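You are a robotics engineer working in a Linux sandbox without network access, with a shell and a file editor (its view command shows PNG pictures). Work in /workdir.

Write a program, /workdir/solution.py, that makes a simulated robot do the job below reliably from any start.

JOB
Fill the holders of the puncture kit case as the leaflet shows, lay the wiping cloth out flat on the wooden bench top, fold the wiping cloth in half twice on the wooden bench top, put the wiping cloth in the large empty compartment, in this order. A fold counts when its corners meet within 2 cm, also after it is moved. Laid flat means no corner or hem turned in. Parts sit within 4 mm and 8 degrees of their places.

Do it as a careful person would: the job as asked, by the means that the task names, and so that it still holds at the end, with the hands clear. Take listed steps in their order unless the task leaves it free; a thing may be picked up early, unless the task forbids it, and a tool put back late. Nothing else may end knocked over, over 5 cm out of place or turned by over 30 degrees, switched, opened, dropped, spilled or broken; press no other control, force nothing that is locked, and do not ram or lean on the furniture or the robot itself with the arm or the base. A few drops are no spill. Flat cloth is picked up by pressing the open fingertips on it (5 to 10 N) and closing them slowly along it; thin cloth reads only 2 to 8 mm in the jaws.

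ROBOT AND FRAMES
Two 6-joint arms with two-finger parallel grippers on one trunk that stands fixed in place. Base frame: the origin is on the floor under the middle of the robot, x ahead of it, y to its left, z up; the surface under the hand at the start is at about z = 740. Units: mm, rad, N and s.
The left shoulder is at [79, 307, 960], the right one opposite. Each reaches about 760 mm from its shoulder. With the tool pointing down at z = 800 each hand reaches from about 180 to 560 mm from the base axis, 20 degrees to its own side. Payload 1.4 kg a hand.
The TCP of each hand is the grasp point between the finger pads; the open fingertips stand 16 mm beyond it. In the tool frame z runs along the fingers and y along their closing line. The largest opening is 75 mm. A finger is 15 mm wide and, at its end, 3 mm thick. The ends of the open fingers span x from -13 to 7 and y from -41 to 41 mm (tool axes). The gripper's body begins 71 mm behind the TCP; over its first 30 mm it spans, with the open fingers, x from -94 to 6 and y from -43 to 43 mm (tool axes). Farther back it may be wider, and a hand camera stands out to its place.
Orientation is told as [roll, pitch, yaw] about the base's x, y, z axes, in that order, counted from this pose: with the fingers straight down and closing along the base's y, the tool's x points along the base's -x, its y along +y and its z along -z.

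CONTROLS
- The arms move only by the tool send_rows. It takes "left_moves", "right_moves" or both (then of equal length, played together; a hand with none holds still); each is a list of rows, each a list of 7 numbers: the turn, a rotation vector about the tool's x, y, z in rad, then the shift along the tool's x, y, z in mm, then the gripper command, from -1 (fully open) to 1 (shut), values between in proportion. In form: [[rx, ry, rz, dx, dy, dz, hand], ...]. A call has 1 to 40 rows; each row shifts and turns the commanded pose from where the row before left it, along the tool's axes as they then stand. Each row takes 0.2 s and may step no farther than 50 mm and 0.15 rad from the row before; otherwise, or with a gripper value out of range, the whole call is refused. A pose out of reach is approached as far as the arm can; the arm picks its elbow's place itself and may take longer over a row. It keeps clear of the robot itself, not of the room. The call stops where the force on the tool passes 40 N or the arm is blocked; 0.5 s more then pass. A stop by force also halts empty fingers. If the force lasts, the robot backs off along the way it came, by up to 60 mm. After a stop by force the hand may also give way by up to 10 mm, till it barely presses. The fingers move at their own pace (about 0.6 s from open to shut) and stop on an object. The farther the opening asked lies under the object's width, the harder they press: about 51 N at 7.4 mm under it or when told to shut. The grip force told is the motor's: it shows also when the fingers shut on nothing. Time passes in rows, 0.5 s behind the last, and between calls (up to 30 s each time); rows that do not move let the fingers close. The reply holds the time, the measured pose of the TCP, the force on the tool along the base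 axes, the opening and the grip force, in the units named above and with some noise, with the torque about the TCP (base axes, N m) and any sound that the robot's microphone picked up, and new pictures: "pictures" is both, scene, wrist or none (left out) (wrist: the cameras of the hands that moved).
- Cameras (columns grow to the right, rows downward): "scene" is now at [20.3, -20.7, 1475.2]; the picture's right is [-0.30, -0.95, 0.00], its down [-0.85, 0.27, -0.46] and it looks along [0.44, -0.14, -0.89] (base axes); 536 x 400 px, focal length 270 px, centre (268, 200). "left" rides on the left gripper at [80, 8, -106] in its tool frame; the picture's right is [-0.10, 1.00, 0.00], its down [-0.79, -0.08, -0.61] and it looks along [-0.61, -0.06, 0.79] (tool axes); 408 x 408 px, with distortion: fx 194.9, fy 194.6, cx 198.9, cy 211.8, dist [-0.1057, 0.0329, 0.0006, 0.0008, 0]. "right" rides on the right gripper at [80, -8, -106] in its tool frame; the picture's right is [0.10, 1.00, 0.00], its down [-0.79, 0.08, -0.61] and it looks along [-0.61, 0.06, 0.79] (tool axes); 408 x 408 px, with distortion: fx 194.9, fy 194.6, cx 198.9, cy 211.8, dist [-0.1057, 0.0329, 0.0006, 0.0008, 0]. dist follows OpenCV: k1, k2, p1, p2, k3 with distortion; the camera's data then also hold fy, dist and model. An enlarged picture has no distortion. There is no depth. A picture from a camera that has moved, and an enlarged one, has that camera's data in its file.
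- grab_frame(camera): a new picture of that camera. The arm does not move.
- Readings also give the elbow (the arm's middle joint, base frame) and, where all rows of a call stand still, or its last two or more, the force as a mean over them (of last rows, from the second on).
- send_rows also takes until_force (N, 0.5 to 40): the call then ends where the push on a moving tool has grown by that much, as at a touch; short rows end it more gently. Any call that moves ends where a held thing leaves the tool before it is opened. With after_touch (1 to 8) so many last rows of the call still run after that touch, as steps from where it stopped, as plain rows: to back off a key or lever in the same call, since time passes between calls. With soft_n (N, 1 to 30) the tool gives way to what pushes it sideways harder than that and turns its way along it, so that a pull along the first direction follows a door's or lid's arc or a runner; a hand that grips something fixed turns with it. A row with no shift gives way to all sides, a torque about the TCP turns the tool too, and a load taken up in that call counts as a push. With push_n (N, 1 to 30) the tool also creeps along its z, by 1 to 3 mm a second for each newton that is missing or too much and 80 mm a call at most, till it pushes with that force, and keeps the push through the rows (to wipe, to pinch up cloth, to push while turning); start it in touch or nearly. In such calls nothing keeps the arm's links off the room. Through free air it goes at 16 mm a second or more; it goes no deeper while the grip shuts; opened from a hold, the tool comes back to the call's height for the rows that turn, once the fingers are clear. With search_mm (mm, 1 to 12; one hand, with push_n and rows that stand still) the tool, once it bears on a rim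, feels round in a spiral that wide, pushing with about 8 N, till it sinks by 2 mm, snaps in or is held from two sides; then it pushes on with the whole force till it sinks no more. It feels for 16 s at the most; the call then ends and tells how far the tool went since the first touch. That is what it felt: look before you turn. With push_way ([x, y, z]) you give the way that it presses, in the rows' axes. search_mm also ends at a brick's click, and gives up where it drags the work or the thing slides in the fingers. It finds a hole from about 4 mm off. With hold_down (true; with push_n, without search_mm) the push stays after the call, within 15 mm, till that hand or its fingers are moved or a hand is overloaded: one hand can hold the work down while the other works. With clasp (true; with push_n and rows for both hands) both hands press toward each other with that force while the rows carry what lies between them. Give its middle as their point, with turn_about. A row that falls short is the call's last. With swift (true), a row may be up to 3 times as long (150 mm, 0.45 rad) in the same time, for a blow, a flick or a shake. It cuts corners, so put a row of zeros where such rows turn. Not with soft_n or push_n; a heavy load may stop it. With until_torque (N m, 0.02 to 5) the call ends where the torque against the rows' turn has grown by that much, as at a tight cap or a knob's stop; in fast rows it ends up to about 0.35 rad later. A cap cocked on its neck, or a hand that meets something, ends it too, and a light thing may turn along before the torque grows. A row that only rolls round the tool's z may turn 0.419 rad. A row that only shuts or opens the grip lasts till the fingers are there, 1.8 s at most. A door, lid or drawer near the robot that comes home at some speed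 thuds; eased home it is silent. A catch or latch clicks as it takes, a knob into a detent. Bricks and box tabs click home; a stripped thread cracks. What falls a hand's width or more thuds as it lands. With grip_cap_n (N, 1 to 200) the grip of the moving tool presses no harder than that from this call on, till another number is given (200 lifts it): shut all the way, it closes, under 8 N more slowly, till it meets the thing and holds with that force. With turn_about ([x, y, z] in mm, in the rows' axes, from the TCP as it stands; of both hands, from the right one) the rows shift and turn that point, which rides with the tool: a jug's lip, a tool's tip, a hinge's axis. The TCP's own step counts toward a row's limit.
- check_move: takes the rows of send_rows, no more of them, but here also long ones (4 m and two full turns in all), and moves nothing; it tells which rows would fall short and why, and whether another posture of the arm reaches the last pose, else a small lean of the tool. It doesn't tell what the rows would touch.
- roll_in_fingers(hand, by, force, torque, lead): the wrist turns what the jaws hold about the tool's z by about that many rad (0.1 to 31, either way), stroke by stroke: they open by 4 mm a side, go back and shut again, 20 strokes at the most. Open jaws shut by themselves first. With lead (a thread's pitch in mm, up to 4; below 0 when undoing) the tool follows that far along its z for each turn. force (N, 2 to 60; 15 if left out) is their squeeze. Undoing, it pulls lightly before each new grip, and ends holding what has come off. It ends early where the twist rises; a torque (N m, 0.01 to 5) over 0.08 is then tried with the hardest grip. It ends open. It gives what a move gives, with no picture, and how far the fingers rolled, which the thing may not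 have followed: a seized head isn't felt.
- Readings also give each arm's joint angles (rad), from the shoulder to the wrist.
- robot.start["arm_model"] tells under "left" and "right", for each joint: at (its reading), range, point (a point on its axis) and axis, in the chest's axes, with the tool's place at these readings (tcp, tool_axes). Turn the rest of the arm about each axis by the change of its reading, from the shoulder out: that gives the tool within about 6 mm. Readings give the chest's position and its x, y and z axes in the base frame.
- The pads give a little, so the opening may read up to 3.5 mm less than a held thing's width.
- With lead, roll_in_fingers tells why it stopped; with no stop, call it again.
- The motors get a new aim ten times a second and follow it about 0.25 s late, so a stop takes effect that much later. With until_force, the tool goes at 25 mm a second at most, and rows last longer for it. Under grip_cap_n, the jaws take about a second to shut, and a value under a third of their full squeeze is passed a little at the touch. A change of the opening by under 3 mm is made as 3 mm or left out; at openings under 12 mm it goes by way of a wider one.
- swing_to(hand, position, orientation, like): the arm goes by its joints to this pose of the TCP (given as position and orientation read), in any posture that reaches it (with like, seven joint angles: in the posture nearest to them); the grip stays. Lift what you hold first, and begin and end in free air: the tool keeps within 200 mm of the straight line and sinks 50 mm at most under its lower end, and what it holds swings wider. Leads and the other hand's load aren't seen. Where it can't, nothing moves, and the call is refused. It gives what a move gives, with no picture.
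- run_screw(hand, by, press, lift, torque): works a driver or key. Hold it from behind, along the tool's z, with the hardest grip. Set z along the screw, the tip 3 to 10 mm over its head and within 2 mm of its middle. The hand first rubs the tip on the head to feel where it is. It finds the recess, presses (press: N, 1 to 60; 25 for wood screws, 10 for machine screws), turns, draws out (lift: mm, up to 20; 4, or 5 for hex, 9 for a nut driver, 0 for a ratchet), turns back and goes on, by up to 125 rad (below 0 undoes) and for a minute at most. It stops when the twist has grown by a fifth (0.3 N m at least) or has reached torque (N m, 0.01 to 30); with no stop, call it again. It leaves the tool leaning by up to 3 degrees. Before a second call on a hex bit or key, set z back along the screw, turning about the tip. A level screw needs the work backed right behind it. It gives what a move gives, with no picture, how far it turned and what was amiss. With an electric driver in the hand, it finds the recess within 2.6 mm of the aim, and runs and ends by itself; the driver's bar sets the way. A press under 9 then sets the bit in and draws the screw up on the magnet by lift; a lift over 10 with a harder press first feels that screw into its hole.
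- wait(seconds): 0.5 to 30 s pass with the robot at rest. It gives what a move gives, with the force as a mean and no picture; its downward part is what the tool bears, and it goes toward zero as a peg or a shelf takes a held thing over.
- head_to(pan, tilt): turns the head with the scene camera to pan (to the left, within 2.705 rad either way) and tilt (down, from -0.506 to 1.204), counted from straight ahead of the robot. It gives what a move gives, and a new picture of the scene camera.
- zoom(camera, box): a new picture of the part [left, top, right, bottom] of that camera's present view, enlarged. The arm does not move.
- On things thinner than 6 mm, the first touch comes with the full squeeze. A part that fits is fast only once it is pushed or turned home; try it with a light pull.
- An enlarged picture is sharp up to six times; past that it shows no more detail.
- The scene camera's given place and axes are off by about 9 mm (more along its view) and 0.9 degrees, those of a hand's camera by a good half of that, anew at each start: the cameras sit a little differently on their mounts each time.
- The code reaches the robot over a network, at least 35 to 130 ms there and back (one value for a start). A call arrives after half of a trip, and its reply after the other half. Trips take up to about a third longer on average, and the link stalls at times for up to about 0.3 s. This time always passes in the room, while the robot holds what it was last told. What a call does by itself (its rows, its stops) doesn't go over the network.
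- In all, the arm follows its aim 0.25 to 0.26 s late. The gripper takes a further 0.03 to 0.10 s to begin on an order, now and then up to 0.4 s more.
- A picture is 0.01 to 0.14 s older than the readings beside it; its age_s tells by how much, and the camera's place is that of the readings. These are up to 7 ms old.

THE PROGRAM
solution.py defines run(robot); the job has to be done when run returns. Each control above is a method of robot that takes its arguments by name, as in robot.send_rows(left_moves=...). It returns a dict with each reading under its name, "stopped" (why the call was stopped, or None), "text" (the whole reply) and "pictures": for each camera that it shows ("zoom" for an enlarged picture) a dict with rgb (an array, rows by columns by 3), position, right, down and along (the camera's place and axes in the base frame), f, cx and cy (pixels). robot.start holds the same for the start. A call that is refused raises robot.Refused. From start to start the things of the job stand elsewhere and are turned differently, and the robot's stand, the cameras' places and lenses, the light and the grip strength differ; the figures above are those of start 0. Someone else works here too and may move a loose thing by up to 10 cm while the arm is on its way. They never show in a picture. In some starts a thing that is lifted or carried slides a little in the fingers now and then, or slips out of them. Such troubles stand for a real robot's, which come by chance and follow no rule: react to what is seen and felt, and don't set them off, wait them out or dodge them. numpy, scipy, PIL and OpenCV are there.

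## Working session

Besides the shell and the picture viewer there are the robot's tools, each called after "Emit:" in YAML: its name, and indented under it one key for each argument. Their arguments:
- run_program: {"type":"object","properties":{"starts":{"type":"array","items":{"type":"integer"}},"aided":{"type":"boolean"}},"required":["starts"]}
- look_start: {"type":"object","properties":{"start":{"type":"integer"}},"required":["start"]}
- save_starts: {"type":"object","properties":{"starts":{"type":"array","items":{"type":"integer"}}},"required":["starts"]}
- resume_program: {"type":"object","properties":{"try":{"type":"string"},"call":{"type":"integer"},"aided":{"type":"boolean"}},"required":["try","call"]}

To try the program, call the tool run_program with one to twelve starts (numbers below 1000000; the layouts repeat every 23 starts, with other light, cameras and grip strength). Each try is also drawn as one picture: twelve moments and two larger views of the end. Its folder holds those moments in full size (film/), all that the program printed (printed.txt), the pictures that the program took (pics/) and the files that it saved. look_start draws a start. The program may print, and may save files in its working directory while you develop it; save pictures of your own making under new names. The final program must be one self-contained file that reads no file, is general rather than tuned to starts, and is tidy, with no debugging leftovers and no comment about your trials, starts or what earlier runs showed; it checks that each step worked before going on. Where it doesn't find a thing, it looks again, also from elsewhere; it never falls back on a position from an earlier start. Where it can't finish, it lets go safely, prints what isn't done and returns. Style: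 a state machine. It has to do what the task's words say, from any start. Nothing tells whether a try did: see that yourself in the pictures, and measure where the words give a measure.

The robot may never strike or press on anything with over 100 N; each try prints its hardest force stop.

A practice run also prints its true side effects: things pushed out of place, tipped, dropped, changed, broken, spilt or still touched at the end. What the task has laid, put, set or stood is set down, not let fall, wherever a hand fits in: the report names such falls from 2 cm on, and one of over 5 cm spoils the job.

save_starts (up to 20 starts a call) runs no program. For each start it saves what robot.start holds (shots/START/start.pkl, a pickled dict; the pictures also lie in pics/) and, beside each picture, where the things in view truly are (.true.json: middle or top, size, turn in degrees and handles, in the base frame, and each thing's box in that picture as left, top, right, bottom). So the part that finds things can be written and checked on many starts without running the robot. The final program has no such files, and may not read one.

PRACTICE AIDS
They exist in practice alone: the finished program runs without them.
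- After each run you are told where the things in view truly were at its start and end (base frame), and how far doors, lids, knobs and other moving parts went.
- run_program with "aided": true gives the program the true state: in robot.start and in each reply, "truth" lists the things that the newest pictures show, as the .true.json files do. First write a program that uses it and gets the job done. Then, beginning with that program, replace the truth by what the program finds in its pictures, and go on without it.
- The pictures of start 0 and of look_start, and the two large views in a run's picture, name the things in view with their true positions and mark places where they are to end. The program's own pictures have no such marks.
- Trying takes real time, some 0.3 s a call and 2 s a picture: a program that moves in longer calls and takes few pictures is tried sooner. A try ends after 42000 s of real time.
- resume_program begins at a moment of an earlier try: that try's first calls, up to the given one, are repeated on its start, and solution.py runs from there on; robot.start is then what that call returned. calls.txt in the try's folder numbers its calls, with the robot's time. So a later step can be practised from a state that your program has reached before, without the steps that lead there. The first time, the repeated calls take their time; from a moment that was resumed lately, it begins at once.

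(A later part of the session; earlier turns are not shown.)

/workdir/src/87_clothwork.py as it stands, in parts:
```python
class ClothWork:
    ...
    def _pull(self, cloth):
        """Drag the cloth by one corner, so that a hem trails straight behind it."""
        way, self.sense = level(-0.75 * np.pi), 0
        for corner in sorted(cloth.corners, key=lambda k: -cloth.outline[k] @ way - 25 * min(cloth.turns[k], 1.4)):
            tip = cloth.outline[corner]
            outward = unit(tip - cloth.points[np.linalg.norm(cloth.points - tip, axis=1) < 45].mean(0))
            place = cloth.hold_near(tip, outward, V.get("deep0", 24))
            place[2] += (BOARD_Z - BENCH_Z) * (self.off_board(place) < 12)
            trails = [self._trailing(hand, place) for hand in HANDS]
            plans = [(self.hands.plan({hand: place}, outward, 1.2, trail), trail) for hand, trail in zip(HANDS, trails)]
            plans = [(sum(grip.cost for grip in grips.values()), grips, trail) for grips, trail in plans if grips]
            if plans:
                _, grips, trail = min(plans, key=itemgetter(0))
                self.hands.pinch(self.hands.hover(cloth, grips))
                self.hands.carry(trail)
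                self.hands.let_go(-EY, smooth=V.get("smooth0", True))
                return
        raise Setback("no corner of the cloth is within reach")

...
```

```bash
cd /workdir && sed -i 's/BOARD_Z - BENCH_Z/BOARD_TOP - BENCH_Z/' src/87_clothwork.py && grep -n "BOARD_TOP" src/*.py | head; echo "def VARIANT(r): return dict(tries=6)" > tmp/v.py; dev/build.sh dev/x.py tmp/v.py dev/e6.py; python3 -m pyflakes solution.py 2>&1 | head; cat src/00_head.py src/50_cloth.py
```

```text
src/35_board.py:5:BOARD_HALF, BOARD_TOP = np.array([125.0, 95.0]), BENCH_Z + 9
src/35_board.py:20:    grid = level_grid(near, 300, pitch, BOARD_TOP)
src/55_layout.py:26:        return np.where(outside(self.board, BOARD_HALF, points) < 0, BOARD_TOP, heights)
src/87_clothwork.py:55:            place[2] += (BOARD_TOP - BENCH_Z) * (self.off_board(place) < 12)
python3.13: No module named pyflakes
"""Pack a puncture kit: fill the holders, then spread, fold and stow the wiping cloth.

Lengths are in mm and angles in rad. A pose is a 4 x 4 matrix in the base frame.
"""
from collections import Counter, namedtuple
from copy import copy
from functools import cached_property
from itertools import chain, islice, product
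from operator import itemgetter

import cv2
import numpy as np
from scipy import ndimage
from scipy.spatial import ConvexHull, cKDTree
from scipy.spatial.transform import Rotation

HANDS = ("left", "right")
BENCH_Z = 740.0
EX, EY, EZ = np.eye(3)
by_first = itemgetter(0)


# ----------------------------------------------------------------------------- geometry

def unit(v):
    v = np.asarray(v, float)
    return v / (np.linalg.norm(v, axis=-1, keepdims=True) + 1e-12)


def wrap(angle):
    return (angle + np.pi) % (2 * np.pi) - np.pi


def heading(v):
    return np.arctan2(v[1], v[0])


def level(angle):
    """The level unit vector with this heading."""
    return np.array([np.cos(angle), np.sin(angle), 0.0])


def at_height(point, z):
    return np.array([point[0], point[1], z], float)


def rot(v):
    return cv2.Rodrigues(np.array(v, float))[0]


def rotvec(R):
    return Rotation.from_matrix(R).as_rotvec()


def turn_between(a, b):
    """The shortest turn from one unit vector to another."""
    return unit(np.cross(a, b) + 1e-9) * np.arccos(np.clip(a @ b, -1, 1))


def pose(R, p):
    T = np.eye(4)
    T[:3, :3], T[:3, 3] = R, p
    return T


def inverse(T):
    return pose(T[:3, :3].T, -T[:3, :3].T @ T[:3, 3])


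def apply(T, points):
    return np.asarray(points, float) @ T[:3, :3].T + T[:3, 3]


def shifted(T, by):
    return pose(T[:3, :3], T[:3, 3] + by)


def turned_about(T, turn, point):
    return pose(rot(turn), point) @ shifted(T, -point)


def stepped(T, step):
    """T after a step (turn, shift) along its own axes."""
    return T @ pose(rot(step[:3]), step[3:])


def step_between(A, B):
    D = inverse(A) @ B
    return np.r_[rotvec(D[:3, :3]), D[:3, 3]]


def circle(radius, z, count=32):
    a = np.arange(count) * 2 * np.pi / count
    return np.c_[radius * np.cos(a), radius * np.sin(a), np.full(count, float(z))]


def rectangle(half):
    return np.array([[1, 1, 0], [-1, 1, 0], [-1, -1, 0], [1, -1, 0]]) * [*half, 0]


def outside(T, half, points):
    """How far points lie outside a level rectangle; negative inside."""
    return (np.abs(apply(inverse(T), points))[..., :2] - half).max(-1)



# ----------------------------------------------------------------------------- the cloth

CLOTH_SIDE = 276.0


def cloth_mask(rgb, seen, pitch, least=0.19):
    """The red cloth with its white stripes and its sheen, in a top view."""
    redness, warmth = hues(rgb)
    red = morph((redness > least + 0.8 * np.maximum(warmth, 0.1)) & seen, cv2.MORPH_OPEN, 1)
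    if not red.any():
        return red
    red &= rgb[..., 0] > 0.3 * np.median(rgb[red, 0])
    sheen = (redness > 0.08 + 1.1 * np.abs(warmth)) & (rgb[..., 0] > 0.8 * np.median(rgb[red, 0]))
    red |= sheen & seen & morph(red, cv2.MORPH_DILATE, 16 / pitch)
    return ndimage.binary_fill_holes(morph(red, cv2.MORPH_CLOSE, 9 / pitch))


def spot_cloth(view):
    """The points of the bench that the cloth covers in a wide view, or None."""
    pitch = 4.0
    grid = level_grid((500, -100), 720, pitch, BENCH_Z)
    pixels = view.project(grid)
    seen = view.shows(pixels) & (np.abs(grid[..., 0] - 500) < 400)
    mask = morph(cloth_mask(sample(view.rgb, pixels), seen, pitch, 0.09), cv2.MORPH_CLOSE, 16 / pitch)
    mask = largest(morph(mask, cv2.MORPH_OPEN, 24 / pitch))
    return grid[mask] if mask.sum() * pitch ** 2 > 6000 else None


class Hem:
    """The stretch of the cloth's outline from one corner to another, anticlockwise."""

    def __init__(self, cloth, first, last):
        count = len(cloth.outline)
        self.points = cloth.outline[(first + np.arange((last - first) % count + 1)) % count]
        self.ends = self.points[[0, -1]]
        self.middle = self.ends.mean(0)
        self.length = np.linalg.norm(self.ends[1] - self.ends[0])
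        self.along = unit(self.ends[1] - self.ends[0])
        self.outward = np.cross(self.along, EZ)
        self.sag = np.abs((self.points - self.middle) @ self.outward).max()
        self.turns = cloth.turns[[first, last]]

    @property
    def flaws(self):
        """About zero for a whole, straight hem between sharp corners."""
        return (abs(self.length - CLOTH_SIDE + 4) / 30 + self.sag / 20
                + np.maximum(1.35 - self.turns, 0).sum() * 1.5)

    @property
    def line(self):
        """The straight line through its middle stretch, as (a, b, c) with a x + b y + c = 0."""
        parts = np.array_split(self.points, 8)
        first, last = (at_height(np.concatenate(part).mean(0), 1) for part in (parts[1:4], parts[4:7]))
        return np.cross(first, last)

    def end_for(self, hand):
        return self.ends[(self.ends[:, 1] * SIDE[hand]).argmax()]


class ClothMap:
    """The cloth as seen from above, on a grid of millimetres."""

    def __init__(self, view, centre, half=300, z=BENCH_Z + 2):
        self.view = view
        self.grid = level_grid(np.round(centre[:2]), half, 1.0, z)
        pixels = view.project(self.grid)
        self.seen = view.shows(pixels)
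        self.rgb = sample(view.smooth, pixels)
        self.red = cloth_mask(self.rgb, self.seen, 1.0)
        self.mask = largest(self.red)
        self.points = self.grid[self.mask]
        self.area = len(self.points)

    @cached_property
    def outline(self):
        """Points a millimetre apart, anticlockwise."""
        cells = cv2.findContours(self.mask.astype(np.uint8), cv2.RETR_EXTERNAL, cv2.CHAIN_APPROX_NONE)[0][0][:, 0]
        ring = ndimage.gaussian_filter1d(self.grid[cells[:, 1], cells[:, 0]], 1.5, axis=0, mode="wrap")
        run = np.r_[0, np.cumsum(np.linalg.norm(np.diff(ring, axis=0), axis=1))]
        return np.stack([np.interp(np.arange(run[-1]), run, ring[:, k]) for k in range(3)], 1)

    @cached_property
    def turns(self):
        ahead = np.roll(self.outline, -22, axis=0) - self.outline
        return wrap(heading(ahead.T) - heading(np.roll(ahead, 22, axis=0).T))

    @cached_property
    def corners(self):
        """Places along the outline where it turns sharply."""
        highest = ndimage.maximum_filter1d(self.turns, 51, mode="wrap")
        return np.nonzero((self.turns == highest) & (self.turns > 0.5))[0]

    @cached_property
    def depth(self):
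        """How far each cell lies inside the outline; negative outside."""
        return ndimage.distance_transform_edt(self.mask) - ndimage.distance_transform_edt(~self.mask)

    def depth_at(self, points):
        return sample(self.depth.astype(np.float32), (points - self.grid[0, 0])[..., 1::-1])

    def hold_near(self, point, outward, depth):
        """The nearest place for a fingertip that has so much cloth ahead of it and some on all sides."""
        near = self.points[np.linalg.norm(self.points - point, axis=1) < depth + 50]
        lack = np.maximum(16 - self.depth_at(near), 0) + np.maximum(-self.depth_at(near + outward * depth), 0)
        return near[(np.linalg.norm(near - point, axis=1) + 5 * lack).argmin()]

    def reach_from(self, point, direction):
        """How far the cloth extends from a point in a direction; None if it is not on that line."""
        offsets = self.points - point
        on_line = offsets[np.abs(offsets @ np.cross(EZ, direction)) < 20] @ direction
        return np.sort(on_line)[-16] + 1 if len(on_line) > 16 else None

    def hems(self):
        return [Hem(self, first, last) for first in self.corners for last in self.corners if first != last]

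    @cached_property
    def sides(self):
        """The four sides of a roughly rectangular outline."""
        yaw = np.radians(cv2.minAreaRect(self.outline[:, :2].astype(np.float32))[2])
        tips = [(self.outline @ (rot(EZ * (yaw + np.pi * (0.25 + k / 2))) @ EX)).argmax() for k in range(5)]
        return [Hem(self, first, last) for first, last in zip(tips, tips[1:])]

    def side_facing(self, direction):
        return max(self.sides, key=lambda side: side.outward @ direction)

    @property
    def unevenness(self):
        """Under one where the cloth lies flat with no corner or hem turned in."""
        return max((1 - self.area / CLOTH_SIDE ** 2) / 0.045,
                   *((CLOTH_SIDE - side.length) / 18 for side in self.sides),
                   *(side.sag / 9 for side in self.sides),
                   *((1.5 - side.turns[0]) / 0.42 for side in self.sides))

    def midline(self, across):
        """The ends of the line that halves the cloth, with its halves lying in that direction."""
        first = self.sides.index(self.side_facing(across))
        lines = [side.line for side in (self.sides * 3)[first:first + 5]]
        corners = [np.cross(a, b) for a, b in zip(lines, lines[1:])]
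        corners = np.array([at_height(c / c[2], self.grid[0, 0, 2]) for c in corners])
        return corners.reshape(2, 2, 3).mean(1)

    def shift_in(self, view, point, radius):
        """How far a point appears shifted in another view, judged by the outline around it; None if that is not there."""
        local = ClothMap(view, point, radius + 15, self.grid[0, 0, 2])
        edge = (local.red ^ morph(local.red, cv2.MORPH_ERODE, 1)) & ndimage.binary_erosion(local.seen, iterations=6)
        edge = local.grid[edge & (np.linalg.norm(local.grid - point, axis=-1) < radius)]
        if len(edge) < 20:
            return None
        edge = edge[::len(edge) // 200 + 1]
        shifts = level_grid((0, 0), 20, 2.0, 0.0).reshape(-1, 3)
        misses = np.minimum(np.abs(self.depth_at(edge[None] - shifts[:, None]) - 1), 5.0).mean(1)
        fit = np.r_[shifts[(misses + 0.05 * np.linalg.norm(shifts, axis=1)).argmin(), :2], 0, 0]
        modes = np.array(np.broadcast_arrays(EX, EY, np.cross(EZ, edge - point), edge - point))
        prior = np.diag(np.array([5, 5, 0.02, 0.03]) ** -2.0) * len(edge) / 4
        for _ in range(8):
            moved = edge - np.tensordot(fit, modes, 1)
            errors = self.depth_at(moved) - 1
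            inward = sum(np.outer(self.depth_at(moved + 6 * e) - self.depth_at(moved - 6 * e), e) / 12 for e in (EX, EY))
            slopes, weights = (modes * inward).sum(-1), 1 / (1 + (errors / 2) ** 2)
            fit += np.linalg.solve(slopes * weights @ slopes.T + prior, slopes * weights @ errors - prior @ fit)
        trace("shift_in", fit * [1, 1, 57, 100], np.median(np.abs(errors)))
        return at_height(fit, 0) if np.median(np.abs(errors)) < 3 else None
```

```bash
cd /workdir && cat src/70_rig.py src/80_job.py
```

```text
# ----------------------------------------------------------------------------- the robot

GIVE = 2.0  # mm that a hand yields to a newton


class Setback(Exception):
    """A step did not come out as it should."""


def other(hand):
    return "right" if hand == "left" else "left"


class Rig:
    """The robot's controls in terms of true poses."""

    def __init__(self, robot):
        self.robot = robot
        self.last = robot.start
        self.aim = {hand: self.reading(hand) for hand in HANDS}
        self.astray = dict.fromkeys(HANDS, False)
        self.jaws = {hand: min(self.width(hand), 75.0) for hand in HANDS}
        self.whole = {camera: View(self._frame(camera)) for camera in ("scene", *HANDS)}
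        self.calibration = Calibration({hand: inverse(self.reading(hand)) @ self.whole[hand].told for hand in HANDS})

    # Readings

    def reading(self, hand):
        turn = Rotation.from_euler("xyz", self.last[hand + "_orientation"]).as_matrix()
        return pose(turn @ DOWN, self.last[hand + "_position"])

    def at(self, hand):
        return self.calibration.tool(hand, self.reading(hand))

    def aimed(self, hand):
        return self.calibration.tool(hand, self.aim[hand])

    def width(self, hand):
        return self.last[hand + "_grip_width"]

    def force(self, hand):
        return np.array(self.last[hand + "_wrist_force"])

    def margin(self, hand, T, room=0.0):
        """The joints' margin at a pose, and so many mm farther from the shoulder."""
        reading = self.calibration.reading_for(hand, T)
        beyond = shifted(reading, rot(EZ * bearing(hand, T[:3, 3])) @ EX * room)
        return min(reach_margin(hand, reading), reach_margin(hand, beyond))

    # Pictures

    def _frame(self, camera):
        return self.robot.grab_frame(camera=camera)["pictures"][camera]

    def _view(self, camera, picture):
        view = View(picture)
        view.pose = self.calibration.camera(camera, view.told)
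        if camera == "scene":
            view.hide([DECK] + [solid for hand in HANDS for solid in self._arm_solids(hand)])
        else:
            tool = view.pose @ inverse(self.calibration.mount(camera))
            view.hide([apply(tool, s) for s in finger_solids(self.width(camera)) + [PALM]],
                      int(1 + 1.5 * view.scale_at(tool[:3, 3])))
        return view

    def _arm_solids(self, hand):
        frames = link_frames(hand, joints(hand, self.reading(hand)))
        ball = 55 * np.r_[circle(1, 0, 8), circle(0.7, 0.7, 8), circle(0.7, -0.7, 8)]
        tool = self.at(hand)
        spine = [f[:3, 3] for f in frames[1:5]] + [apply(tool, [-44, 0, -110])]
        camera = apply(tool, self.calibration.mount(hand)[:3, 3])
        return ([np.r_[ball + a, ball + b] for a, b in zip(spine, spine[1:])]
                + [apply(tool, s) for s in finger_solids(self.width(hand)) + [PALM]]
                + [np.r_[ball * 0.35 + camera, ball * 0.35 + spine[-1]]])

    def look(self, camera):
        self.whole[camera] = self._view(camera, self._frame(camera))
        return self.whole[camera]

    def turn_head(self, pan, tilt):
        self.robot.head_to(pan=float(pan), tilt=float(tilt))
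        return self.look("scene")

    def zoom(self, camera, box):
        picture = self.robot.zoom(camera=camera, box=[int(round(b)) for b in box])["pictures"]["zoom"]
        return self._view(camera, picture)

    def zoom_on(self, points, margin, camera="scene"):
        """An enlarged picture of some points and so many mm around them."""
        view = copy(self.whole[camera])
        told = view.told if camera == "scene" else self.reading(camera) @ self.calibration.mounts[camera]
        view.pose = self.calibration.camera(camera, told)
        ring = circle(margin, 0, 8) @ view.pose[:3, :3].T
        pixels = view.project(np.reshape(points, (-1, 1, 3)) + ring).reshape(-1, 2)
        low = np.clip(pixels.min(0), 0, view.size - 30)
        return self.zoom(camera, np.r_[low, np.clip(pixels.max(0), low + 30, view.size)])

    # Moves

    def _rows(self, hand, start, end, count):
        turn = rotvec(start[:3, :3].T @ end[:3, :3]) / count
        shift = start[:3, :3].T @ (end[:3, 3] - start[:3, 3]) / count
        return [[*turn, *(rot(-turn * k) @ shift), 1 - self.jaws[hand] / 37.5] for k in range(count)]

    def send(self, rows, loaded=False, **options):
        """Play rows for one or both hands; gives why they were stopped, or None.

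        The commanded poses are kept track of, and set right by the readings unless a load
        holds the hands off them.
        """
        for first in range(0, max(map(len, rows.values())), 40):
            batch = {hand: [[float(x) for x in row] for row in own[first:first + 40]]
                     for hand, own in rows.items()}
            self.last = self.robot.send_rows(**{h + "_moves": r for h, r in batch.items()}, **options)
            stopped = self.last["stopped"] or next(
                (f"{key}: {why}" for key, why in self.last.items() if "out of reach" in key), None)
            for hand, own in batch.items():
                for row in own:
                    self.aim[hand] = stepped(self.aim[hand], row[:6])
                lag = step_between(self.aim[hand], self.reading(hand))
                trace("lag", hand, lag * [57, 57, 57, 1, 1, 1], self.force(hand), list(options), stopped, level=2)
                self.astray[hand] = np.linalg.norm(lag[3:]) > 7 or np.linalg.norm(lag[:3]) > 0.04
                if stopped or "push_n" in options:
                    self.aim[hand] = self.reading(hand)
                    if not stopped:
                        way = np.array(options["push_way"]) * GIVE * options["push_n"]
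                        self.aim[hand] = stepped(self.aim[hand], np.r_[0, 0, 0, way])
                elif not loaded:
                    self.aim[hand] = stepped(self.aim[hand], lag * (1.0 if self.astray[hand] else 0.25))
            if stopped:
                break
        return stopped

    def move(self, paths, speed=150.0, rest=0, **options):
        """Take hands through equally long lists of poses, at so many mm a second."""
        aims = {hand: [self.aim[hand]] + [self.calibration.reading_for(hand, T) for T in path]
                for hand, path in paths.items()}
        rows = {hand: [] for hand in paths}
        for k in range(len(next(iter(paths.values())))):
            steps = np.array([step_between(a[k], a[k + 1]) for a in aims.values()])
            count = int(np.ceil(max(np.linalg.norm(steps[:, 3:], axis=1).max() / (0.2 * speed),
                                    np.linalg.norm(steps[:, :3], axis=1).max() / 0.145, 1)))
            for hand, a in aims.items():
                rows[hand] += self._rows(hand, a[k], a[k + 1], count)
        for hand in rows:
            rows[hand] += self.still(hand, rest)
        return self.send(rows, **options)

    def go(self, paths, speed=150.0, rest=0, loaded=False):
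        """As move, for a way that has to be free."""
        stopped = self.move(paths, speed, rest, loaded=loaded)
        if not stopped and not loaded and any(self.astray[hand] for hand in paths):
            stopped = self.move({hand: path[-1:] for hand, path in paths.items()}, speed, rest)
        if stopped:
            raise Setback(f"a move was stopped: {stopped}")

    def ease(self, hand, target, tolerance, step=50.0):
        """Work the soft arm onto a nearby pose, correcting its aim by the readings.

        It sinks by a step at most at a time, and only while it is about over the pose.
        """
        for _ in range(16):
            over = self.above(hand, target, max(self.at(hand)[2, 3] - target[2, 3], 0))
            goal = self.calibration.reading_for(hand, shifted(target, EX * (over - target)[0, 3]))
            now = self.reading(hand)
            turn, way = step_between(now, goal)[:3], goal[:3, 3] - now[:3, 3]
            aside = np.linalg.norm(np.r_[way[:2], turn * [25, 25, 50]])
            trace("ease", way, aside, level=2)
            if aside < tolerance and abs(way[2]) < 0.8 + tolerance:
                return
            way[2] = max(way[2], -step * min(tolerance / aside, 1) ** 2)
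            count = int(np.linalg.norm(np.r_[way / 10, turn / 0.1])) + 1
            aim = shifted(stepped(self.aim[hand], np.r_[turn, 0, 0, 0]), way)
            stopped = self.send({hand: self._rows(hand, self.aim[hand], aim, count) + self.still(hand, 1)}, loaded=True)
            if stopped or np.linalg.norm(self.aim[hand][:3, 3] - self.reading(hand)[:3, 3]) > 10:
                return

    def still(self, hand, count):
        return [[0.0] * 6 + [1 - self.jaws[hand] / 37.5]] * count

    def set_jaws(self, hand, opening, rows=1, **options):
        """Bring the fingers to an opening, evenly over so many rows."""
        widths = np.linspace(min(self.width(hand), 75.0), opening, rows + 1)[1:]
        self.jaws[hand] = opening
        return self.send({hand: [[0.0] * 6 + [min(1 - w / 37.5, 1.0)] for w in widths]}, **options)

    def work_jaws(self, opening, targets, **options):
        """Open or shut the fingers slowly while the hands go to poses."""
        for _ in range(4):
            starts = {hand: min(self.width(hand), 75.0) for hand in targets}
            count = max(int(abs(opening - start) / 4.5) or 1 for start in starts.values())
            rows = {}
            for hand, target in targets.items():
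                self.jaws[hand] = opening
                steps = self._rows(hand, self.aim[hand], self.calibration.reading_for(hand, target), count)
                widths = np.linspace(starts[hand], opening, count + 1)[1:]
                rows[hand] = [step[:6] + [1 - width / 37.5] for step, width in zip(steps, widths)]
            if not self.send(rows, loaded=True, **options):
                break

    def route(self, hand, target, height, start=None):
        """Poses that lead up to a height, across it by the joints, and down to a target."""
        start = self.at(hand) if start is None else start
        ends = [self.raised(hand, T, height) for T in (start, target)]
        first, last = (joints(hand, self.leaned(hand, self.off_deck(hand, T), 0.05)) for T in ends)
        path = [start, self.off_deck(hand, start, self.width(hand), 10.0), ends[0]]
        for q in np.linspace(first, last, int(np.abs(last - first).max() / 0.5) + 2):
            T = link_frames(hand, q)[-1]
            T[2, 3] = max(T[2, 3], min(ends[0][2, 3], ends[1][2, 3]))
            path.append(self.leaned(hand, self.off_deck(hand, T), 0.03))
        path += [ends[1], target]
        return [T for before, T in zip(path, path[1:-1])
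                if min(np.abs(T - before).max(), np.abs(T - target).max()) > 3] + [target]

    def off_deck(self, hand, T, opening=75.0, room=15.0):
        """T moved ahead until the hand keeps that far from the deck."""
        reading = self.calibration.reading_for(hand, T)
        ahead = next(x for x in range(0, 900, 3) if deck_margin(shifted(reading, EX * x), opening) >= room)
        return shifted(T, EX * ahead)

    def above(self, hand, T, rise):
        """The pose so many mm over T, or a little ahead of that where the deck is in the way."""
        return self.off_deck(hand, shifted(T, EZ * rise), max(self.jaws[hand], self.width(hand)), min(5 + rise / 2, 12))

    def leaned(self, hand, T, margin=0.12):
        """T leaning outward as far as the arm's joints need for that margin."""
        across = rot(EZ * bearing(hand, T[:3, 3])) @ EY
        for lean in np.arange(0, 0.65, 0.1):
            leaning = pose(rot(-across * lean) @ T[:3, :3], T[:3, 3])
            if joint_margin(hand, self.calibration.reading_for(hand, leaning)) > margin:
                return leaning
        return T

    def raised(self, hand, T, height):
        """T lifted to a height, as the arm can take it there."""
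        if T[2, 3] >= height:
            return T
        margin = min(0.12, joint_margin(hand, self.calibration.reading_for(hand, T)))
        leaning = self.leaned(hand, self.above(hand, T, height - T[2, 3]), margin)
        return self.above(hand, pose(leaning[:3, :3], T[:3, 3]), height - T[2, 3])

    def travel(self, hand, target, height=870.0, speed=200.0, rest=0):
        self.go({hand: self.route(hand, target, height)}, speed, rest)

    def park(self, *hands):
        for hand in hands:
            if np.linalg.norm(self.at(hand)[:3, 3] - PARKED[hand][:3, 3]) > 50:
                self.travel(hand, PARKED[hand], 900.0, 240.0)


# ----------------------------------------------------------------------------- the job

HEAD_POSES = ((0.0, 1.1), (-0.4, 1.0), (0.4, 1.0))


class Bench:
    """Finds the case with the scene camera and calibrates the arms on it."""

    def __init__(self, rig):
        self.rig, self.calibration = rig, rig.calibration

    def find_case(self):
        """Search the bench for the case and measure its pose anew."""
        for pan, tilt in HEAD_POSES:
            rough = spot_case(self.rig.turn_head(pan, tilt))
            if rough is None:
                continue
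            view = self.rig.zoom_on(apply(rough, CASE_SHELL), 25)
            fits = [fit_case(view, stepped(rough, [0, 0, flip, 0, 0, 0]), (20, 12, 8, 6)) for flip in (0, np.pi)]
            T, info, share = fit_case_widely(view, max(fits, key=lambda fit: fit[2])[0], 0.01)
            trace("find_case", [f[2] for f in fits], share)
            if share > 0.45:
                self.calibration.move_case(T)
                if self.calibration.see_case("scene", view, T, info):
                    return
        raise Setback("the case was not found")

    def check_case(self):
        """Make sure that the case is where it was, or find it."""
        if self.sight_case("scene", self.rig.zoom_on(apply(self.calibration.case(), CASE_SHELL), 25), 0.005) is None:
            self.find_case()

    def view_holders(self):
        return self.rig.zoom_on(apply(self.calibration.case(), [-95, 0, 0]), 120)

    def sight_case(self, camera, view, turn=0.02, least=0.5):
        """Fit the case in a view and learn from it; gives its pose there, or None."""
        T, info, share = fit_case_widely(view, self.calibration.case(), turn)
        ok = share > least and self.calibration.see_case(camera, view, T, info)
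        trace("sight", camera, share, self.calibration.surprise, step_between(self.calibration.case(), T) * [57, 57, 57, 1, 1, 1])
        return T if ok else None

    def calibrate(self, hand):
        """Look at the case from poses spread over the hand's work space."""
        rig, views, learnt = self.rig, [], 0
        rig.jaws[hand] = 75.0
        for target in self._viewpoints(hand):
            rig.travel(hand, target, 850.0, 240.0, rest=1)
            views.append(rig.look(hand))
            learnt += self.sight_case(hand, views[-1], 0.08) is not None
        tips = find_fingertips(views, self.calibration.mounts[hand], rig.width(hand))
        trace("mount before", self.calibration.state[Calibration.ARM[hand]][12:18])
        if learnt < 4 or tips is None or not self.calibration.see_fingertips(hand, views[0], tips, rig.width(hand)):
            raise Setback(f"the {hand} arm could not be calibrated")
        trace("mount after", self.calibration.state[Calibration.ARM[hand]], self.calibration.surprise)

    def _viewpoints(self, hand, x=SLOT_X):
        holders = apply(self.calibration.case(), [x, 0, 0])
        toward = bearing(hand, holders)
        wishes = [(0.0, 0.0, 930, 30), (0.9, 0.0, 880, 60), (1.5, 0.3, 860, 20), (0.3, 0.45, 870, 150),
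                  (0.0, -0.2, 850, -40), (-0.7, 0.1, 870, 110), (-1.4, 0.25, 870, 40)]
        for roll, tilt, z, back in wishes:
            for retreat in np.arange(0, 1.01, 0.05):
                yaw = toward + roll * (1 - 0.8 * retreat)
                point = holders - rot(EZ * yaw) @ EX * back - rot(EZ * toward) @ EX * 300 * retreat
                T = tool_pose([max(point[0], 270), point[1], z], yaw, tilt + 0.5 * retreat, toward)
                if reach_margin(hand, T) > 0.05:
                    yield T
                    break

    def slide_case(self, goal):
        """Push the case over the bench by a side wall, until its middle is at a place."""
        rig, hand = self.rig, "right"
        for _ in range(4):
            case = self.calibration.case()
            way = at_height(goal, BENCH_Z) - case[:3, 3]
            if np.linalg.norm(way) < 20:
                return
            grip = self._wall_grip(hand, case, way)
            rig.jaws[hand] = 18.0
            rig.travel(hand, shifted(grip, EZ * 45), 850.0, rest=1)
            seen = self.sight_case(hand, rig.look(hand))
            if seen is None:
                self.refind_case(hand)
                continue
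            grip = seen @ inverse(case) @ grip
            rig.go({hand: [grip]}, 70)
            rig.set_jaws(hand, 0.0, grip_cap_n=200)
            start = rig.at(hand)
            rig.move({hand: [shifted(grip, way + unit(way) * 8)]}, 80, loaded=True)
            trace("slid", rig.width(hand), rig.force(hand))
            moved = rig.at(hand)[:3, 3] - start[:3, 3]
            rig.work_jaws(18.0, {hand: rig.at(hand)})
            self.calibration.move_case(shifted(case, moved))
            self.refind_case(hand)
        raise Setback("the case did not slide into place")

    def _wall_grip(self, hand, case, way):
        yaw = heading(case[:3, 0] * np.sign(case[0, 0]))
        for tilt in np.arange(0.0, 0.72, 0.06):
            for side in (-1, 1):
                grip = tool_pose(apply(case, [-22, 98 * side, 23]), yaw, tilt)
                if min(self.rig.margin(hand, shifted(grip, d), 15) for d in (EZ * 45, way)) > 0.12:
                    return grip
        raise Setback("the case is out of reach")

    def refind_case(self, hand):
        """Measure the case's pose from above with a hand, or else search for it."""
        self.rig.travel(hand, next(self._viewpoints(hand, 0)), 850.0, rest=1)
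        if self.sight_case(hand, self.rig.look(hand), 0.06) is None:
            self.rig.park(*HANDS)
            self.find_case()
```

Emit:
run_program:
  starts: [0,1,2,3,4,7,11,13]
  aided: true

```text
start 0: the program ran to its end; ended at 323 s after 173 calls; force stops 0; side effects: none; picture: runs/057_start0/film.png
truly, at the start (base frame, mm): puncture kit case middle [422.0, -237.0, 751.0], turned -80.0 degrees; tyre lever middle [430.0, 115.0, 754.0], turned -154.0 degrees; tyre lever middle [375.0, 1.0, 755.0], turned -99.0 degrees; gas cartridge middle [381.0, 44.0, 760.0], turned -99.0 degrees; gas cartridge middle [368.0, -45.0, 760.0], turned -99.0 degrees; patch tin middle [240.0, -18.0, 760.0], turned -99.0 degrees; spoke key middle [251.0, 51.0, 757.0], turned -99.0 degrees; glue bottle middle [305.0, 110.0, 775.0], turned -87.0 degrees; wiping cloth middle [620.0, 58.0, 755.0], its own corners [[685.0, 81.0, 741.0], [686.0, 8.0, 741.0], [523.0, 1.0, 743.0], [595.0, 186.0, 741.0]], 31% lying open; large empty compartment top [516.0, -221.0, 744.0], turned -80.0 degrees; torch middle [439.0, 594.0, 970.0], turned 1.0 degrees; puncture parts board middle [319.0, 31.0, 746.0], turned -99.0 degrees
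truly, at the end (base frame, mm): puncture kit case middle [419.0, -659.0, 751.0], turned -78.0 degrees; tyre lever middle [375.0, 1.0, 755.0], turned -99.0 degrees; gas cartridge middle [368.0, -45.0, 760.0], turned -99.0 degrees; patch tin middle [240.0, -18.0, 760.0], turned -99.0 degrees; spoke key middle [251.0, 51.0, 757.0], turned -99.0 degrees; wiping cloth middle [308.0, -252.0, 744.0], its own corners [[319.0, -86.0, 741.0], [449.0, -289.0, 741.0], [259.0, -439.0, 745.0], [366.0, -208.0, 741.0]], 58% lying open; wooden bench top top [590.0, -400.0, 740.0], turned -90.0 degrees; large empty compartment top [513.0, -639.0, 744.0], turned -78.0 degrees; puncture parts board middle [319.0, 31.0, 746.0], turned -99.0 degrees

start 1: the program ran to its end; ended at 312 s after 182 calls; force stops 0; side effects: none; picture: runs/057_start1/film.png
truly, at the start (base frame, mm): puncture kit case middle [389.0, -122.0, 751.0], turned 118.0 degrees; tyre lever middle [337.0, 268.0, 755.0], turned -74.0 degrees; tyre lever middle [330.0, 153.0, 755.0], turned -90.0 degrees; gas cartridge middle [330.0, 197.0, 760.0], turned -90.0 degrees; gas cartridge middle [330.0, 107.0, 760.0], turned -90.0 degrees; patch tin middle [200.0, 114.0, 760.0], turned -90.0 degrees; spoke key middle [200.0, 184.0, 757.0], turned -90.0 degrees; glue bottle middle [225.0, 242.0, 775.0], turned -52.0 degrees; wiping cloth middle [610.0, 237.0, 761.0], its own corners [[646.0, 266.0, 741.0], [678.0, 196.0, 741.0], [530.0, 184.0, 741.0], [574.0, 355.0, 741.0]], 32% lying open; wooden bench top top [540.0, -250.0, 740.0], turned -90.0 degrees; large empty compartment top [304.0, -167.0, 744.0], turned 118.0 degrees; puncture parts board middle [270.0, 175.0, 746.0], turned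 -90.0 degrees
truly, at the end (base frame, mm): puncture kit case middle [396.0, -542.0, 751.0], turned 119.0 degrees; tyre lever middle [337.0, 268.0, 755.0], turned -74.0 degrees; tyre lever middle [330.0, 153.0, 755.0], turned -90.0 degrees; gas cartridge middle [330.0, 197.0, 760.0], turned -90.0 degrees; gas cartridge middle [330.0, 107.0, 760.0], turned -90.0 degrees; patch tin middle [200.0, 114.0, 760.0], turned -90.0 degrees; spoke key middle [200.0, 184.0, 757.0], turned -90.0 degrees; glue bottle middle [225.0, 242.0, 775.0], turned -52.0 degrees; wiping cloth middle [358.0, -94.0, 743.0], its own corners [[493.0, 46.0, 741.0], [480.0, -219.0, 741.0], [218.0, -226.0, 741.0], [220.0, 37.0, 741.0]], 94% lying open; wooden bench top top [540.0, -250.0, 740.0], turned -90.0 degrees; puncture parts board middle [270.0, 175.0, 746.0], turned -90.0 degrees

start 2: the program ran to its end; ended at 248 s after 147 calls; force stops 0; side effects: none; picture: runs/057_start2/film.png
truly, at the start (base frame, mm): puncture kit case middle [339.0, -52.0, 751.0], turned -91.0 degrees; tyre lever middle [395.0, 105.0, 755.0], turned -90.0 degrees; tyre lever middle [330.0, 153.0, 755.0], turned -90.0 degrees; gas cartridge middle [330.0, 197.0, 760.0], turned -90.0 degrees; gas cartridge middle [284.0, 100.0, 760.0], turned -61.0 degrees; patch tin middle [349.0, 258.0, 760.0], turned -45.0 degrees; spoke key middle [248.0, 238.0, 757.0], turned 10.0 degrees; glue bottle middle [182.0, 129.0, 775.0], turned -170.0 degrees; wiping cloth middle [555.0, 296.0, 757.0], its own corners [[578.0, 324.0, 744.0], [626.0, 273.0, 741.0], [494.0, 244.0, 741.0], [462.0, 387.0, 739.0]], 27% lying open; wooden bench top top [540.0, -250.0, 740.0], turned -90.0 degrees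; large empty compartment top [435.0, -54.0, 744.0], turned -91.0 degrees; puncture parts board middle [270.0, 175.0, 746.0], turned -90.0 degrees
truly, at the end (base frame, mm): puncture kit case middle [395.0, -469.0, 751.0], turned -93.0 degrees; tyre lever middle [395.0, 105.0, 755.0], turned -90.0 degrees; tyre lever middle [330.0, 153.0, 755.0], turned -90.0 degrees; gas cartridge middle [330.0, 197.0, 760.0], turned -90.0 degrees; gas cartridge middle [284.0, 100.0, 760.0], turned -61.0 degrees; patch tin middle [349.0, 258.0, 760.0], turned -45.0 degrees; spoke key middle [248.0, 238.0, 757.0], turned 10.0 degrees; glue bottle middle [182.0, 129.0, 775.0], turned -170.0 degrees; wiping cloth middle [381.0, -59.0, 743.0], its own corners [[228.0, -74.0, 741.0], [493.0, -153.0, 745.0], [493.0, -163.0, 749.0], [231.0, -83.0, 743.0]], 51% lying open; wooden bench top top [540.0, -250.0, 740.0], turned -90.0 degrees; puncture parts board middle [270.0, 175.0, 746.0], turned -90.0 degrees; puncture kit leaflet middle [852.0, -51.0, 873.0], turned -90.0 degrees

start 3: the program ran to its end; ended at 334 s after 180 calls; force stops 0; side effects: none; picture: runs/057_start3/film.png
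truly, at the start (base frame, mm): puncture kit case middle [405.0, 43.0, 751.0], turned -99.0 degrees; tyre lever middle [410.0, 389.0, 755.0], turned -95.0 degrees; tyre lever middle [403.0, 299.0, 755.0], turned -95.0 degrees; gas cartridge middle [254.0, 332.0, 760.0], turned -10.0 degrees; gas cartridge middle [399.0, 253.0, 760.0], turned -95.0 degrees; patch tin middle [306.0, 260.0, 760.0], turned -108.0 degrees; spoke key middle [314.0, 348.0, 757.0], turned -84.0 degrees; glue bottle middle [325.0, 407.0, 775.0], turned 8.0 degrees; wiping cloth middle [566.0, 362.0, 757.0], its own corners [[594.0, 386.0, 741.0], [639.0, 339.0, 741.0], [472.0, 297.0, 741.0], [508.0, 484.0, 741.0]], 31% lying open; wooden bench top top [590.0, -100.0, 740.0], turned -90.0 degrees; large empty compartment top [500.0, 28.0, 744.0], turned -99.0 degrees; puncture parts board middle [345.0, 326.0, 746.0], turned -95.0 degrees
truly, at the end (base frame, mm): puncture kit case middle [392.0, -396.0, 751.0], turned -100.0 degrees; gas cartridge middle [254.0, 332.0, 760.0], turned -10.0 degrees; patch tin middle [306.0, 260.0, 760.0], turned -108.0 degrees; glue bottle middle [325.0, 407.0, 775.0], turned 8.0 degrees; wiping cloth middle [290.0, 1.0, 749.0], its own corners [[329.0, 159.0, 741.0], [322.0, -105.0, 741.0], [325.0, -146.0, 741.0], [296.0, 122.0, 743.0]], 41% lying open; wooden bench top top [590.0, -100.0, 740.0], turned -90.0 degrees; large empty compartment top [486.0, -411.0, 744.0], turned -100.0 degrees; puncture parts board middle [345.0, 326.0, 746.0], turned -95.0 degrees

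start 4: the program ran to its end; ended at 343 s after 180 calls; force stops 0; side effects: none; picture: runs/057_start4/film.png
truly, at the start (base frame, mm): puncture kit case middle [402.0, 99.0, 751.0], turned -89.0 degrees; tyre lever middle [377.0, 389.0, 755.0], turned -91.0 degrees; tyre lever middle [375.0, 299.0, 755.0], turned -91.0 degrees; gas cartridge middle [295.0, 396.0, 760.0], turned 173.0 degrees; gas cartridge middle [374.0, 252.0, 760.0], turned -91.0 degrees; patch tin middle [244.0, 263.0, 760.0], turned -91.0 degrees; spoke key middle [245.0, 333.0, 757.0], turned -91.0 degrees; glue bottle middle [247.0, 392.0, 775.0], turned -91.0 degrees; wiping cloth middle [573.0, 433.0, 753.0], its own corners [[617.0, 457.0, 744.0], [635.0, 392.0, 741.0], [452.0, 383.0, 741.0], [500.0, 545.0, 722.0]], 32% lying open; wooden bench top top [590.0, -100.0, 740.0], turned -90.0 degrees; large empty compartment top [498.0, 101.0, 744.0], turned -89.0 degrees; puncture parts board middle [315.0, 322.0, 746.0], turned -91.0 degrees
truly, at the end (base frame, mm): puncture kit case middle [402.0, -382.0, 751.0], turned -88.0 degrees; tyre lever middle [375.0, 299.0, 755.0], turned -91.0 degrees; gas cartridge middle [374.0, 252.0, 760.0], turned -91.0 degrees; patch tin middle [244.0, 263.0, 760.0], turned -91.0 degrees; spoke key middle [245.0, 333.0, 757.0], turned -91.0 degrees; glue bottle middle [247.0, 392.0, 775.0], turned -91.0 degrees; wiping cloth middle [440.0, -17.0, 743.0], its own corners [[554.0, 120.0, 741.0], [552.0, -122.0, 748.0], [327.0, -166.0, 741.0], [298.0, 107.0, 743.0]], 89% lying open; wooden bench top top [590.0, -100.0, 740.0], turned -90.0 degrees; puncture parts board middle [315.0, 322.0, 746.0], turned -91.0 degrees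; puncture kit leaflet middle [892.0, 51.0, 873.0], turned -95.0 degrees; teal club shirt middle [699.0, -602.0, 775.0], its own corners (two of the hem, then the upper outer ends) [[758.0, -577.0, 741.0], [708.0, -624.0, 741.0], [593.0, -591.0, 741.0], [674.0, -562.0, 741.0]], the middle of its top edge [683.0, -580.0, 817.0], 17% lying open

start 7: the program ran to its end; ended at 355 s after 189 calls; force stops 0; side effects: none; picture: runs/057_start7/film.png
truly, at the start (base frame, mm): puncture kit case middle [450.0, -86.0, 751.0], turned -94.0 degrees; tyre lever middle [369.0, 239.0, 755.0], turned -90.0 degrees; tyre lever middle [370.0, 149.0, 755.0], turned -90.0 degrees; gas cartridge middle [370.0, 193.0, 760.0], turned -90.0 degrees; gas cartridge middle [370.0, 103.0, 760.0], turned -90.0 degrees; patch tin middle [240.0, 110.0, 760.0], turned -90.0 degrees; spoke key middle [240.0, 180.0, 757.0], turned -90.0 degrees; glue bottle middle [265.0, 233.0, 775.0], turned 167.0 degrees; wiping cloth middle [622.0, 235.0, 752.0], its own corners [[654.0, 244.0, 743.0], [671.0, 186.0, 741.0], [503.0, 199.0, 743.0], [598.0, 364.0, 742.0]], 33% lying open; wooden bench top top [590.0, -250.0, 740.0], turned -90.0 degrees; large empty compartment top [546.0, -92.0, 744.0], turned -94.0 degrees; puncture parts board middle [310.0, 171.0, 746.0], turned -90.0 degrees
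truly, at the end (base frame, mm): puncture kit case middle [399.0, -484.0, 751.0], turned -93.0 degrees; tyre lever middle [370.0, 149.0, 755.0], turned -90.0 degrees; gas cartridge middle [370.0, 103.0, 760.0], turned -90.0 degrees; patch tin middle [240.0, 110.0, 760.0], turned -90.0 degrees; spoke key middle [240.0, 180.0, 757.0], turned -90.0 degrees; glue bottle middle [265.0, 233.0, 775.0], turned 167.0 degrees; wiping cloth middle [369.0, -96.0, 742.0], its own corners [[501.0, 48.0, 741.0], [495.0, -216.0, 741.0], [253.0, -239.0, 741.0], [225.0, 32.0, 741.0]], 98% lying open; wooden bench top top [590.0, -250.0, 740.0], turned -90.0 degrees; large empty compartment top [495.0, -490.0, 744.0], turned -93.0 degrees; puncture parts board middle [310.0, 171.0, 746.0], turned -90.0 degrees

start 11: the program ran to its end; ended at 255 s after 150 calls; force stops 0; side effects: wiping cloth is still touched; picture: runs/057_start11/film.png
truly, at the start (base frame, mm): puncture kit case middle [453.0, -28.0, 751.0], turned -99.0 degrees; tyre lever middle [367.0, 325.0, 754.0], turned -34.0 degrees; tyre lever middle [385.0, 202.0, 755.0], turned -93.0 degrees; gas cartridge middle [387.0, 245.0, 760.0], turned -93.0 degrees; gas cartridge middle [383.0, 155.0, 760.0], turned -93.0 degrees; patch tin middle [268.0, 177.0, 760.0], turned 42.0 degrees; spoke key middle [289.0, 240.0, 757.0], turned 93.0 degrees; glue bottle middle [291.0, 293.0, 775.0], turned -9.0 degrees; wiping cloth middle [601.0, 311.0, 757.0], its own corners [[632.0, 347.0, 745.0], [666.0, 295.0, 741.0], [518.0, 282.0, 741.0], [532.0, 416.0, 741.0]], 28% lying open; wooden bench top top [590.0, -200.0, 740.0], turned -90.0 degrees; large empty compartment top [547.0, -44.0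, 744.0], turned -99.0 degrees; puncture parts board middle [326.0, 226.0, 746.0], turned -93.0 degrees
truly, at the end (base frame, mm): puncture kit case middle [393.0, -433.0, 751.0], turned -99.0 degrees; tyre lever middle [385.0, 202.0, 755.0], turned -93.0 degrees; gas cartridge middle [387.0, 245.0, 760.0], turned -93.0 degrees; gas cartridge middle [383.0, 155.0, 760.0], turned -93.0 degrees; patch tin middle [268.0, 177.0, 760.0], turned 42.0 degrees; spoke key middle [289.0, 240.0, 757.0], turned 93.0 degrees; glue bottle middle [291.0, 293.0, 775.0], turned -9.0 degrees; wiping cloth middle [296.0, -45.0, 745.0], its own corners [[305.0, 131.0, 744.0], [438.0, -103.0, 741.0], [246.0, -196.0, 741.0], [278.0, 41.0, 757.0]], 61% lying open; wooden bench top top [590.0, -200.0, 740.0], turned -90.0 degrees; puncture parts board middle [326.0, 226.0, 746.0], turned -93.0 degrees

start 13: the program ran to its end; ended at 438 s after 241 calls; force stops 0; side effects: none; picture: runs/057_start13/film.png
truly, at the start (base frame, mm): puncture kit case middle [459.0, -105.0, 751.0], turned -79.0 degrees; tyre lever middle [478.0, 270.0, 755.0], turned 139.0 degrees; tyre lever middle [447.0, 151.0, 755.0], turned -80.0 degrees; gas cartridge middle [439.0, 194.0, 760.0], turned -80.0 degrees; gas cartridge middle [454.0, 105.0, 760.0], turned -80.0 degrees; patch tin middle [352.0, 98.0, 760.0], turned -52.0 degrees; spoke key middle [321.0, 170.0, 757.0], turned -160.0 degrees; glue bottle middle [317.0, 236.0, 775.0], turned -124.0 degrees; wiping cloth middle [710.0, 244.0, 755.0], its own corners [[736.0, 271.0, 747.0], [775.0, 217.0, 741.0], [625.0, 151.0, 741.0], [617.0, 343.0, 741.0]], 32% lying open; wooden bench top top [640.0, -250.0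, 740.0], turned -90.0 degrees; large empty compartment top [553.0, -87.0, 744.0], turned -79.0 degrees; puncture parts board middle [384.0, 162.0, 746.0], turned -80.0 degrees
truly, at the end (base frame, mm): puncture kit case middle [415.0, -520.0, 751.0], turned -79.0 degrees; tyre lever middle [478.0, 270.0, 755.0], turned 139.0 degrees; tyre lever middle [447.0, 151.0, 755.0], turned -80.0 degrees; gas cartridge middle [439.0, 194.0, 760.0], turned -80.0 degrees; gas cartridge middle [454.0, 106.0, 760.0], turned -80.0 degrees; patch tin middle [352.0, 98.0, 760.0], turned -52.0 degrees; spoke key middle [321.0, 170.0, 757.0], turned -160.0 degrees; glue bottle middle [317.0, 236.0, 775.0], turned -124.0 degrees; wiping cloth middle [511.0, -489.0, 749.0], its own corners [[466.0, -413.0, 751.0], [443.0, -420.0, 745.0], [431.0, -426.0, 750.0], [459.0, -428.0, 753.0]], 29% lying open; wooden bench top top [640.0, -250.0, 740.0], turned -90.0 degrees; large empty compartment top [509.0, -502.0, 744.0], turned -79.0 degrees; puncture parts board middle [384.0, 162.0, 746.0], turned -80.0 degrees
```

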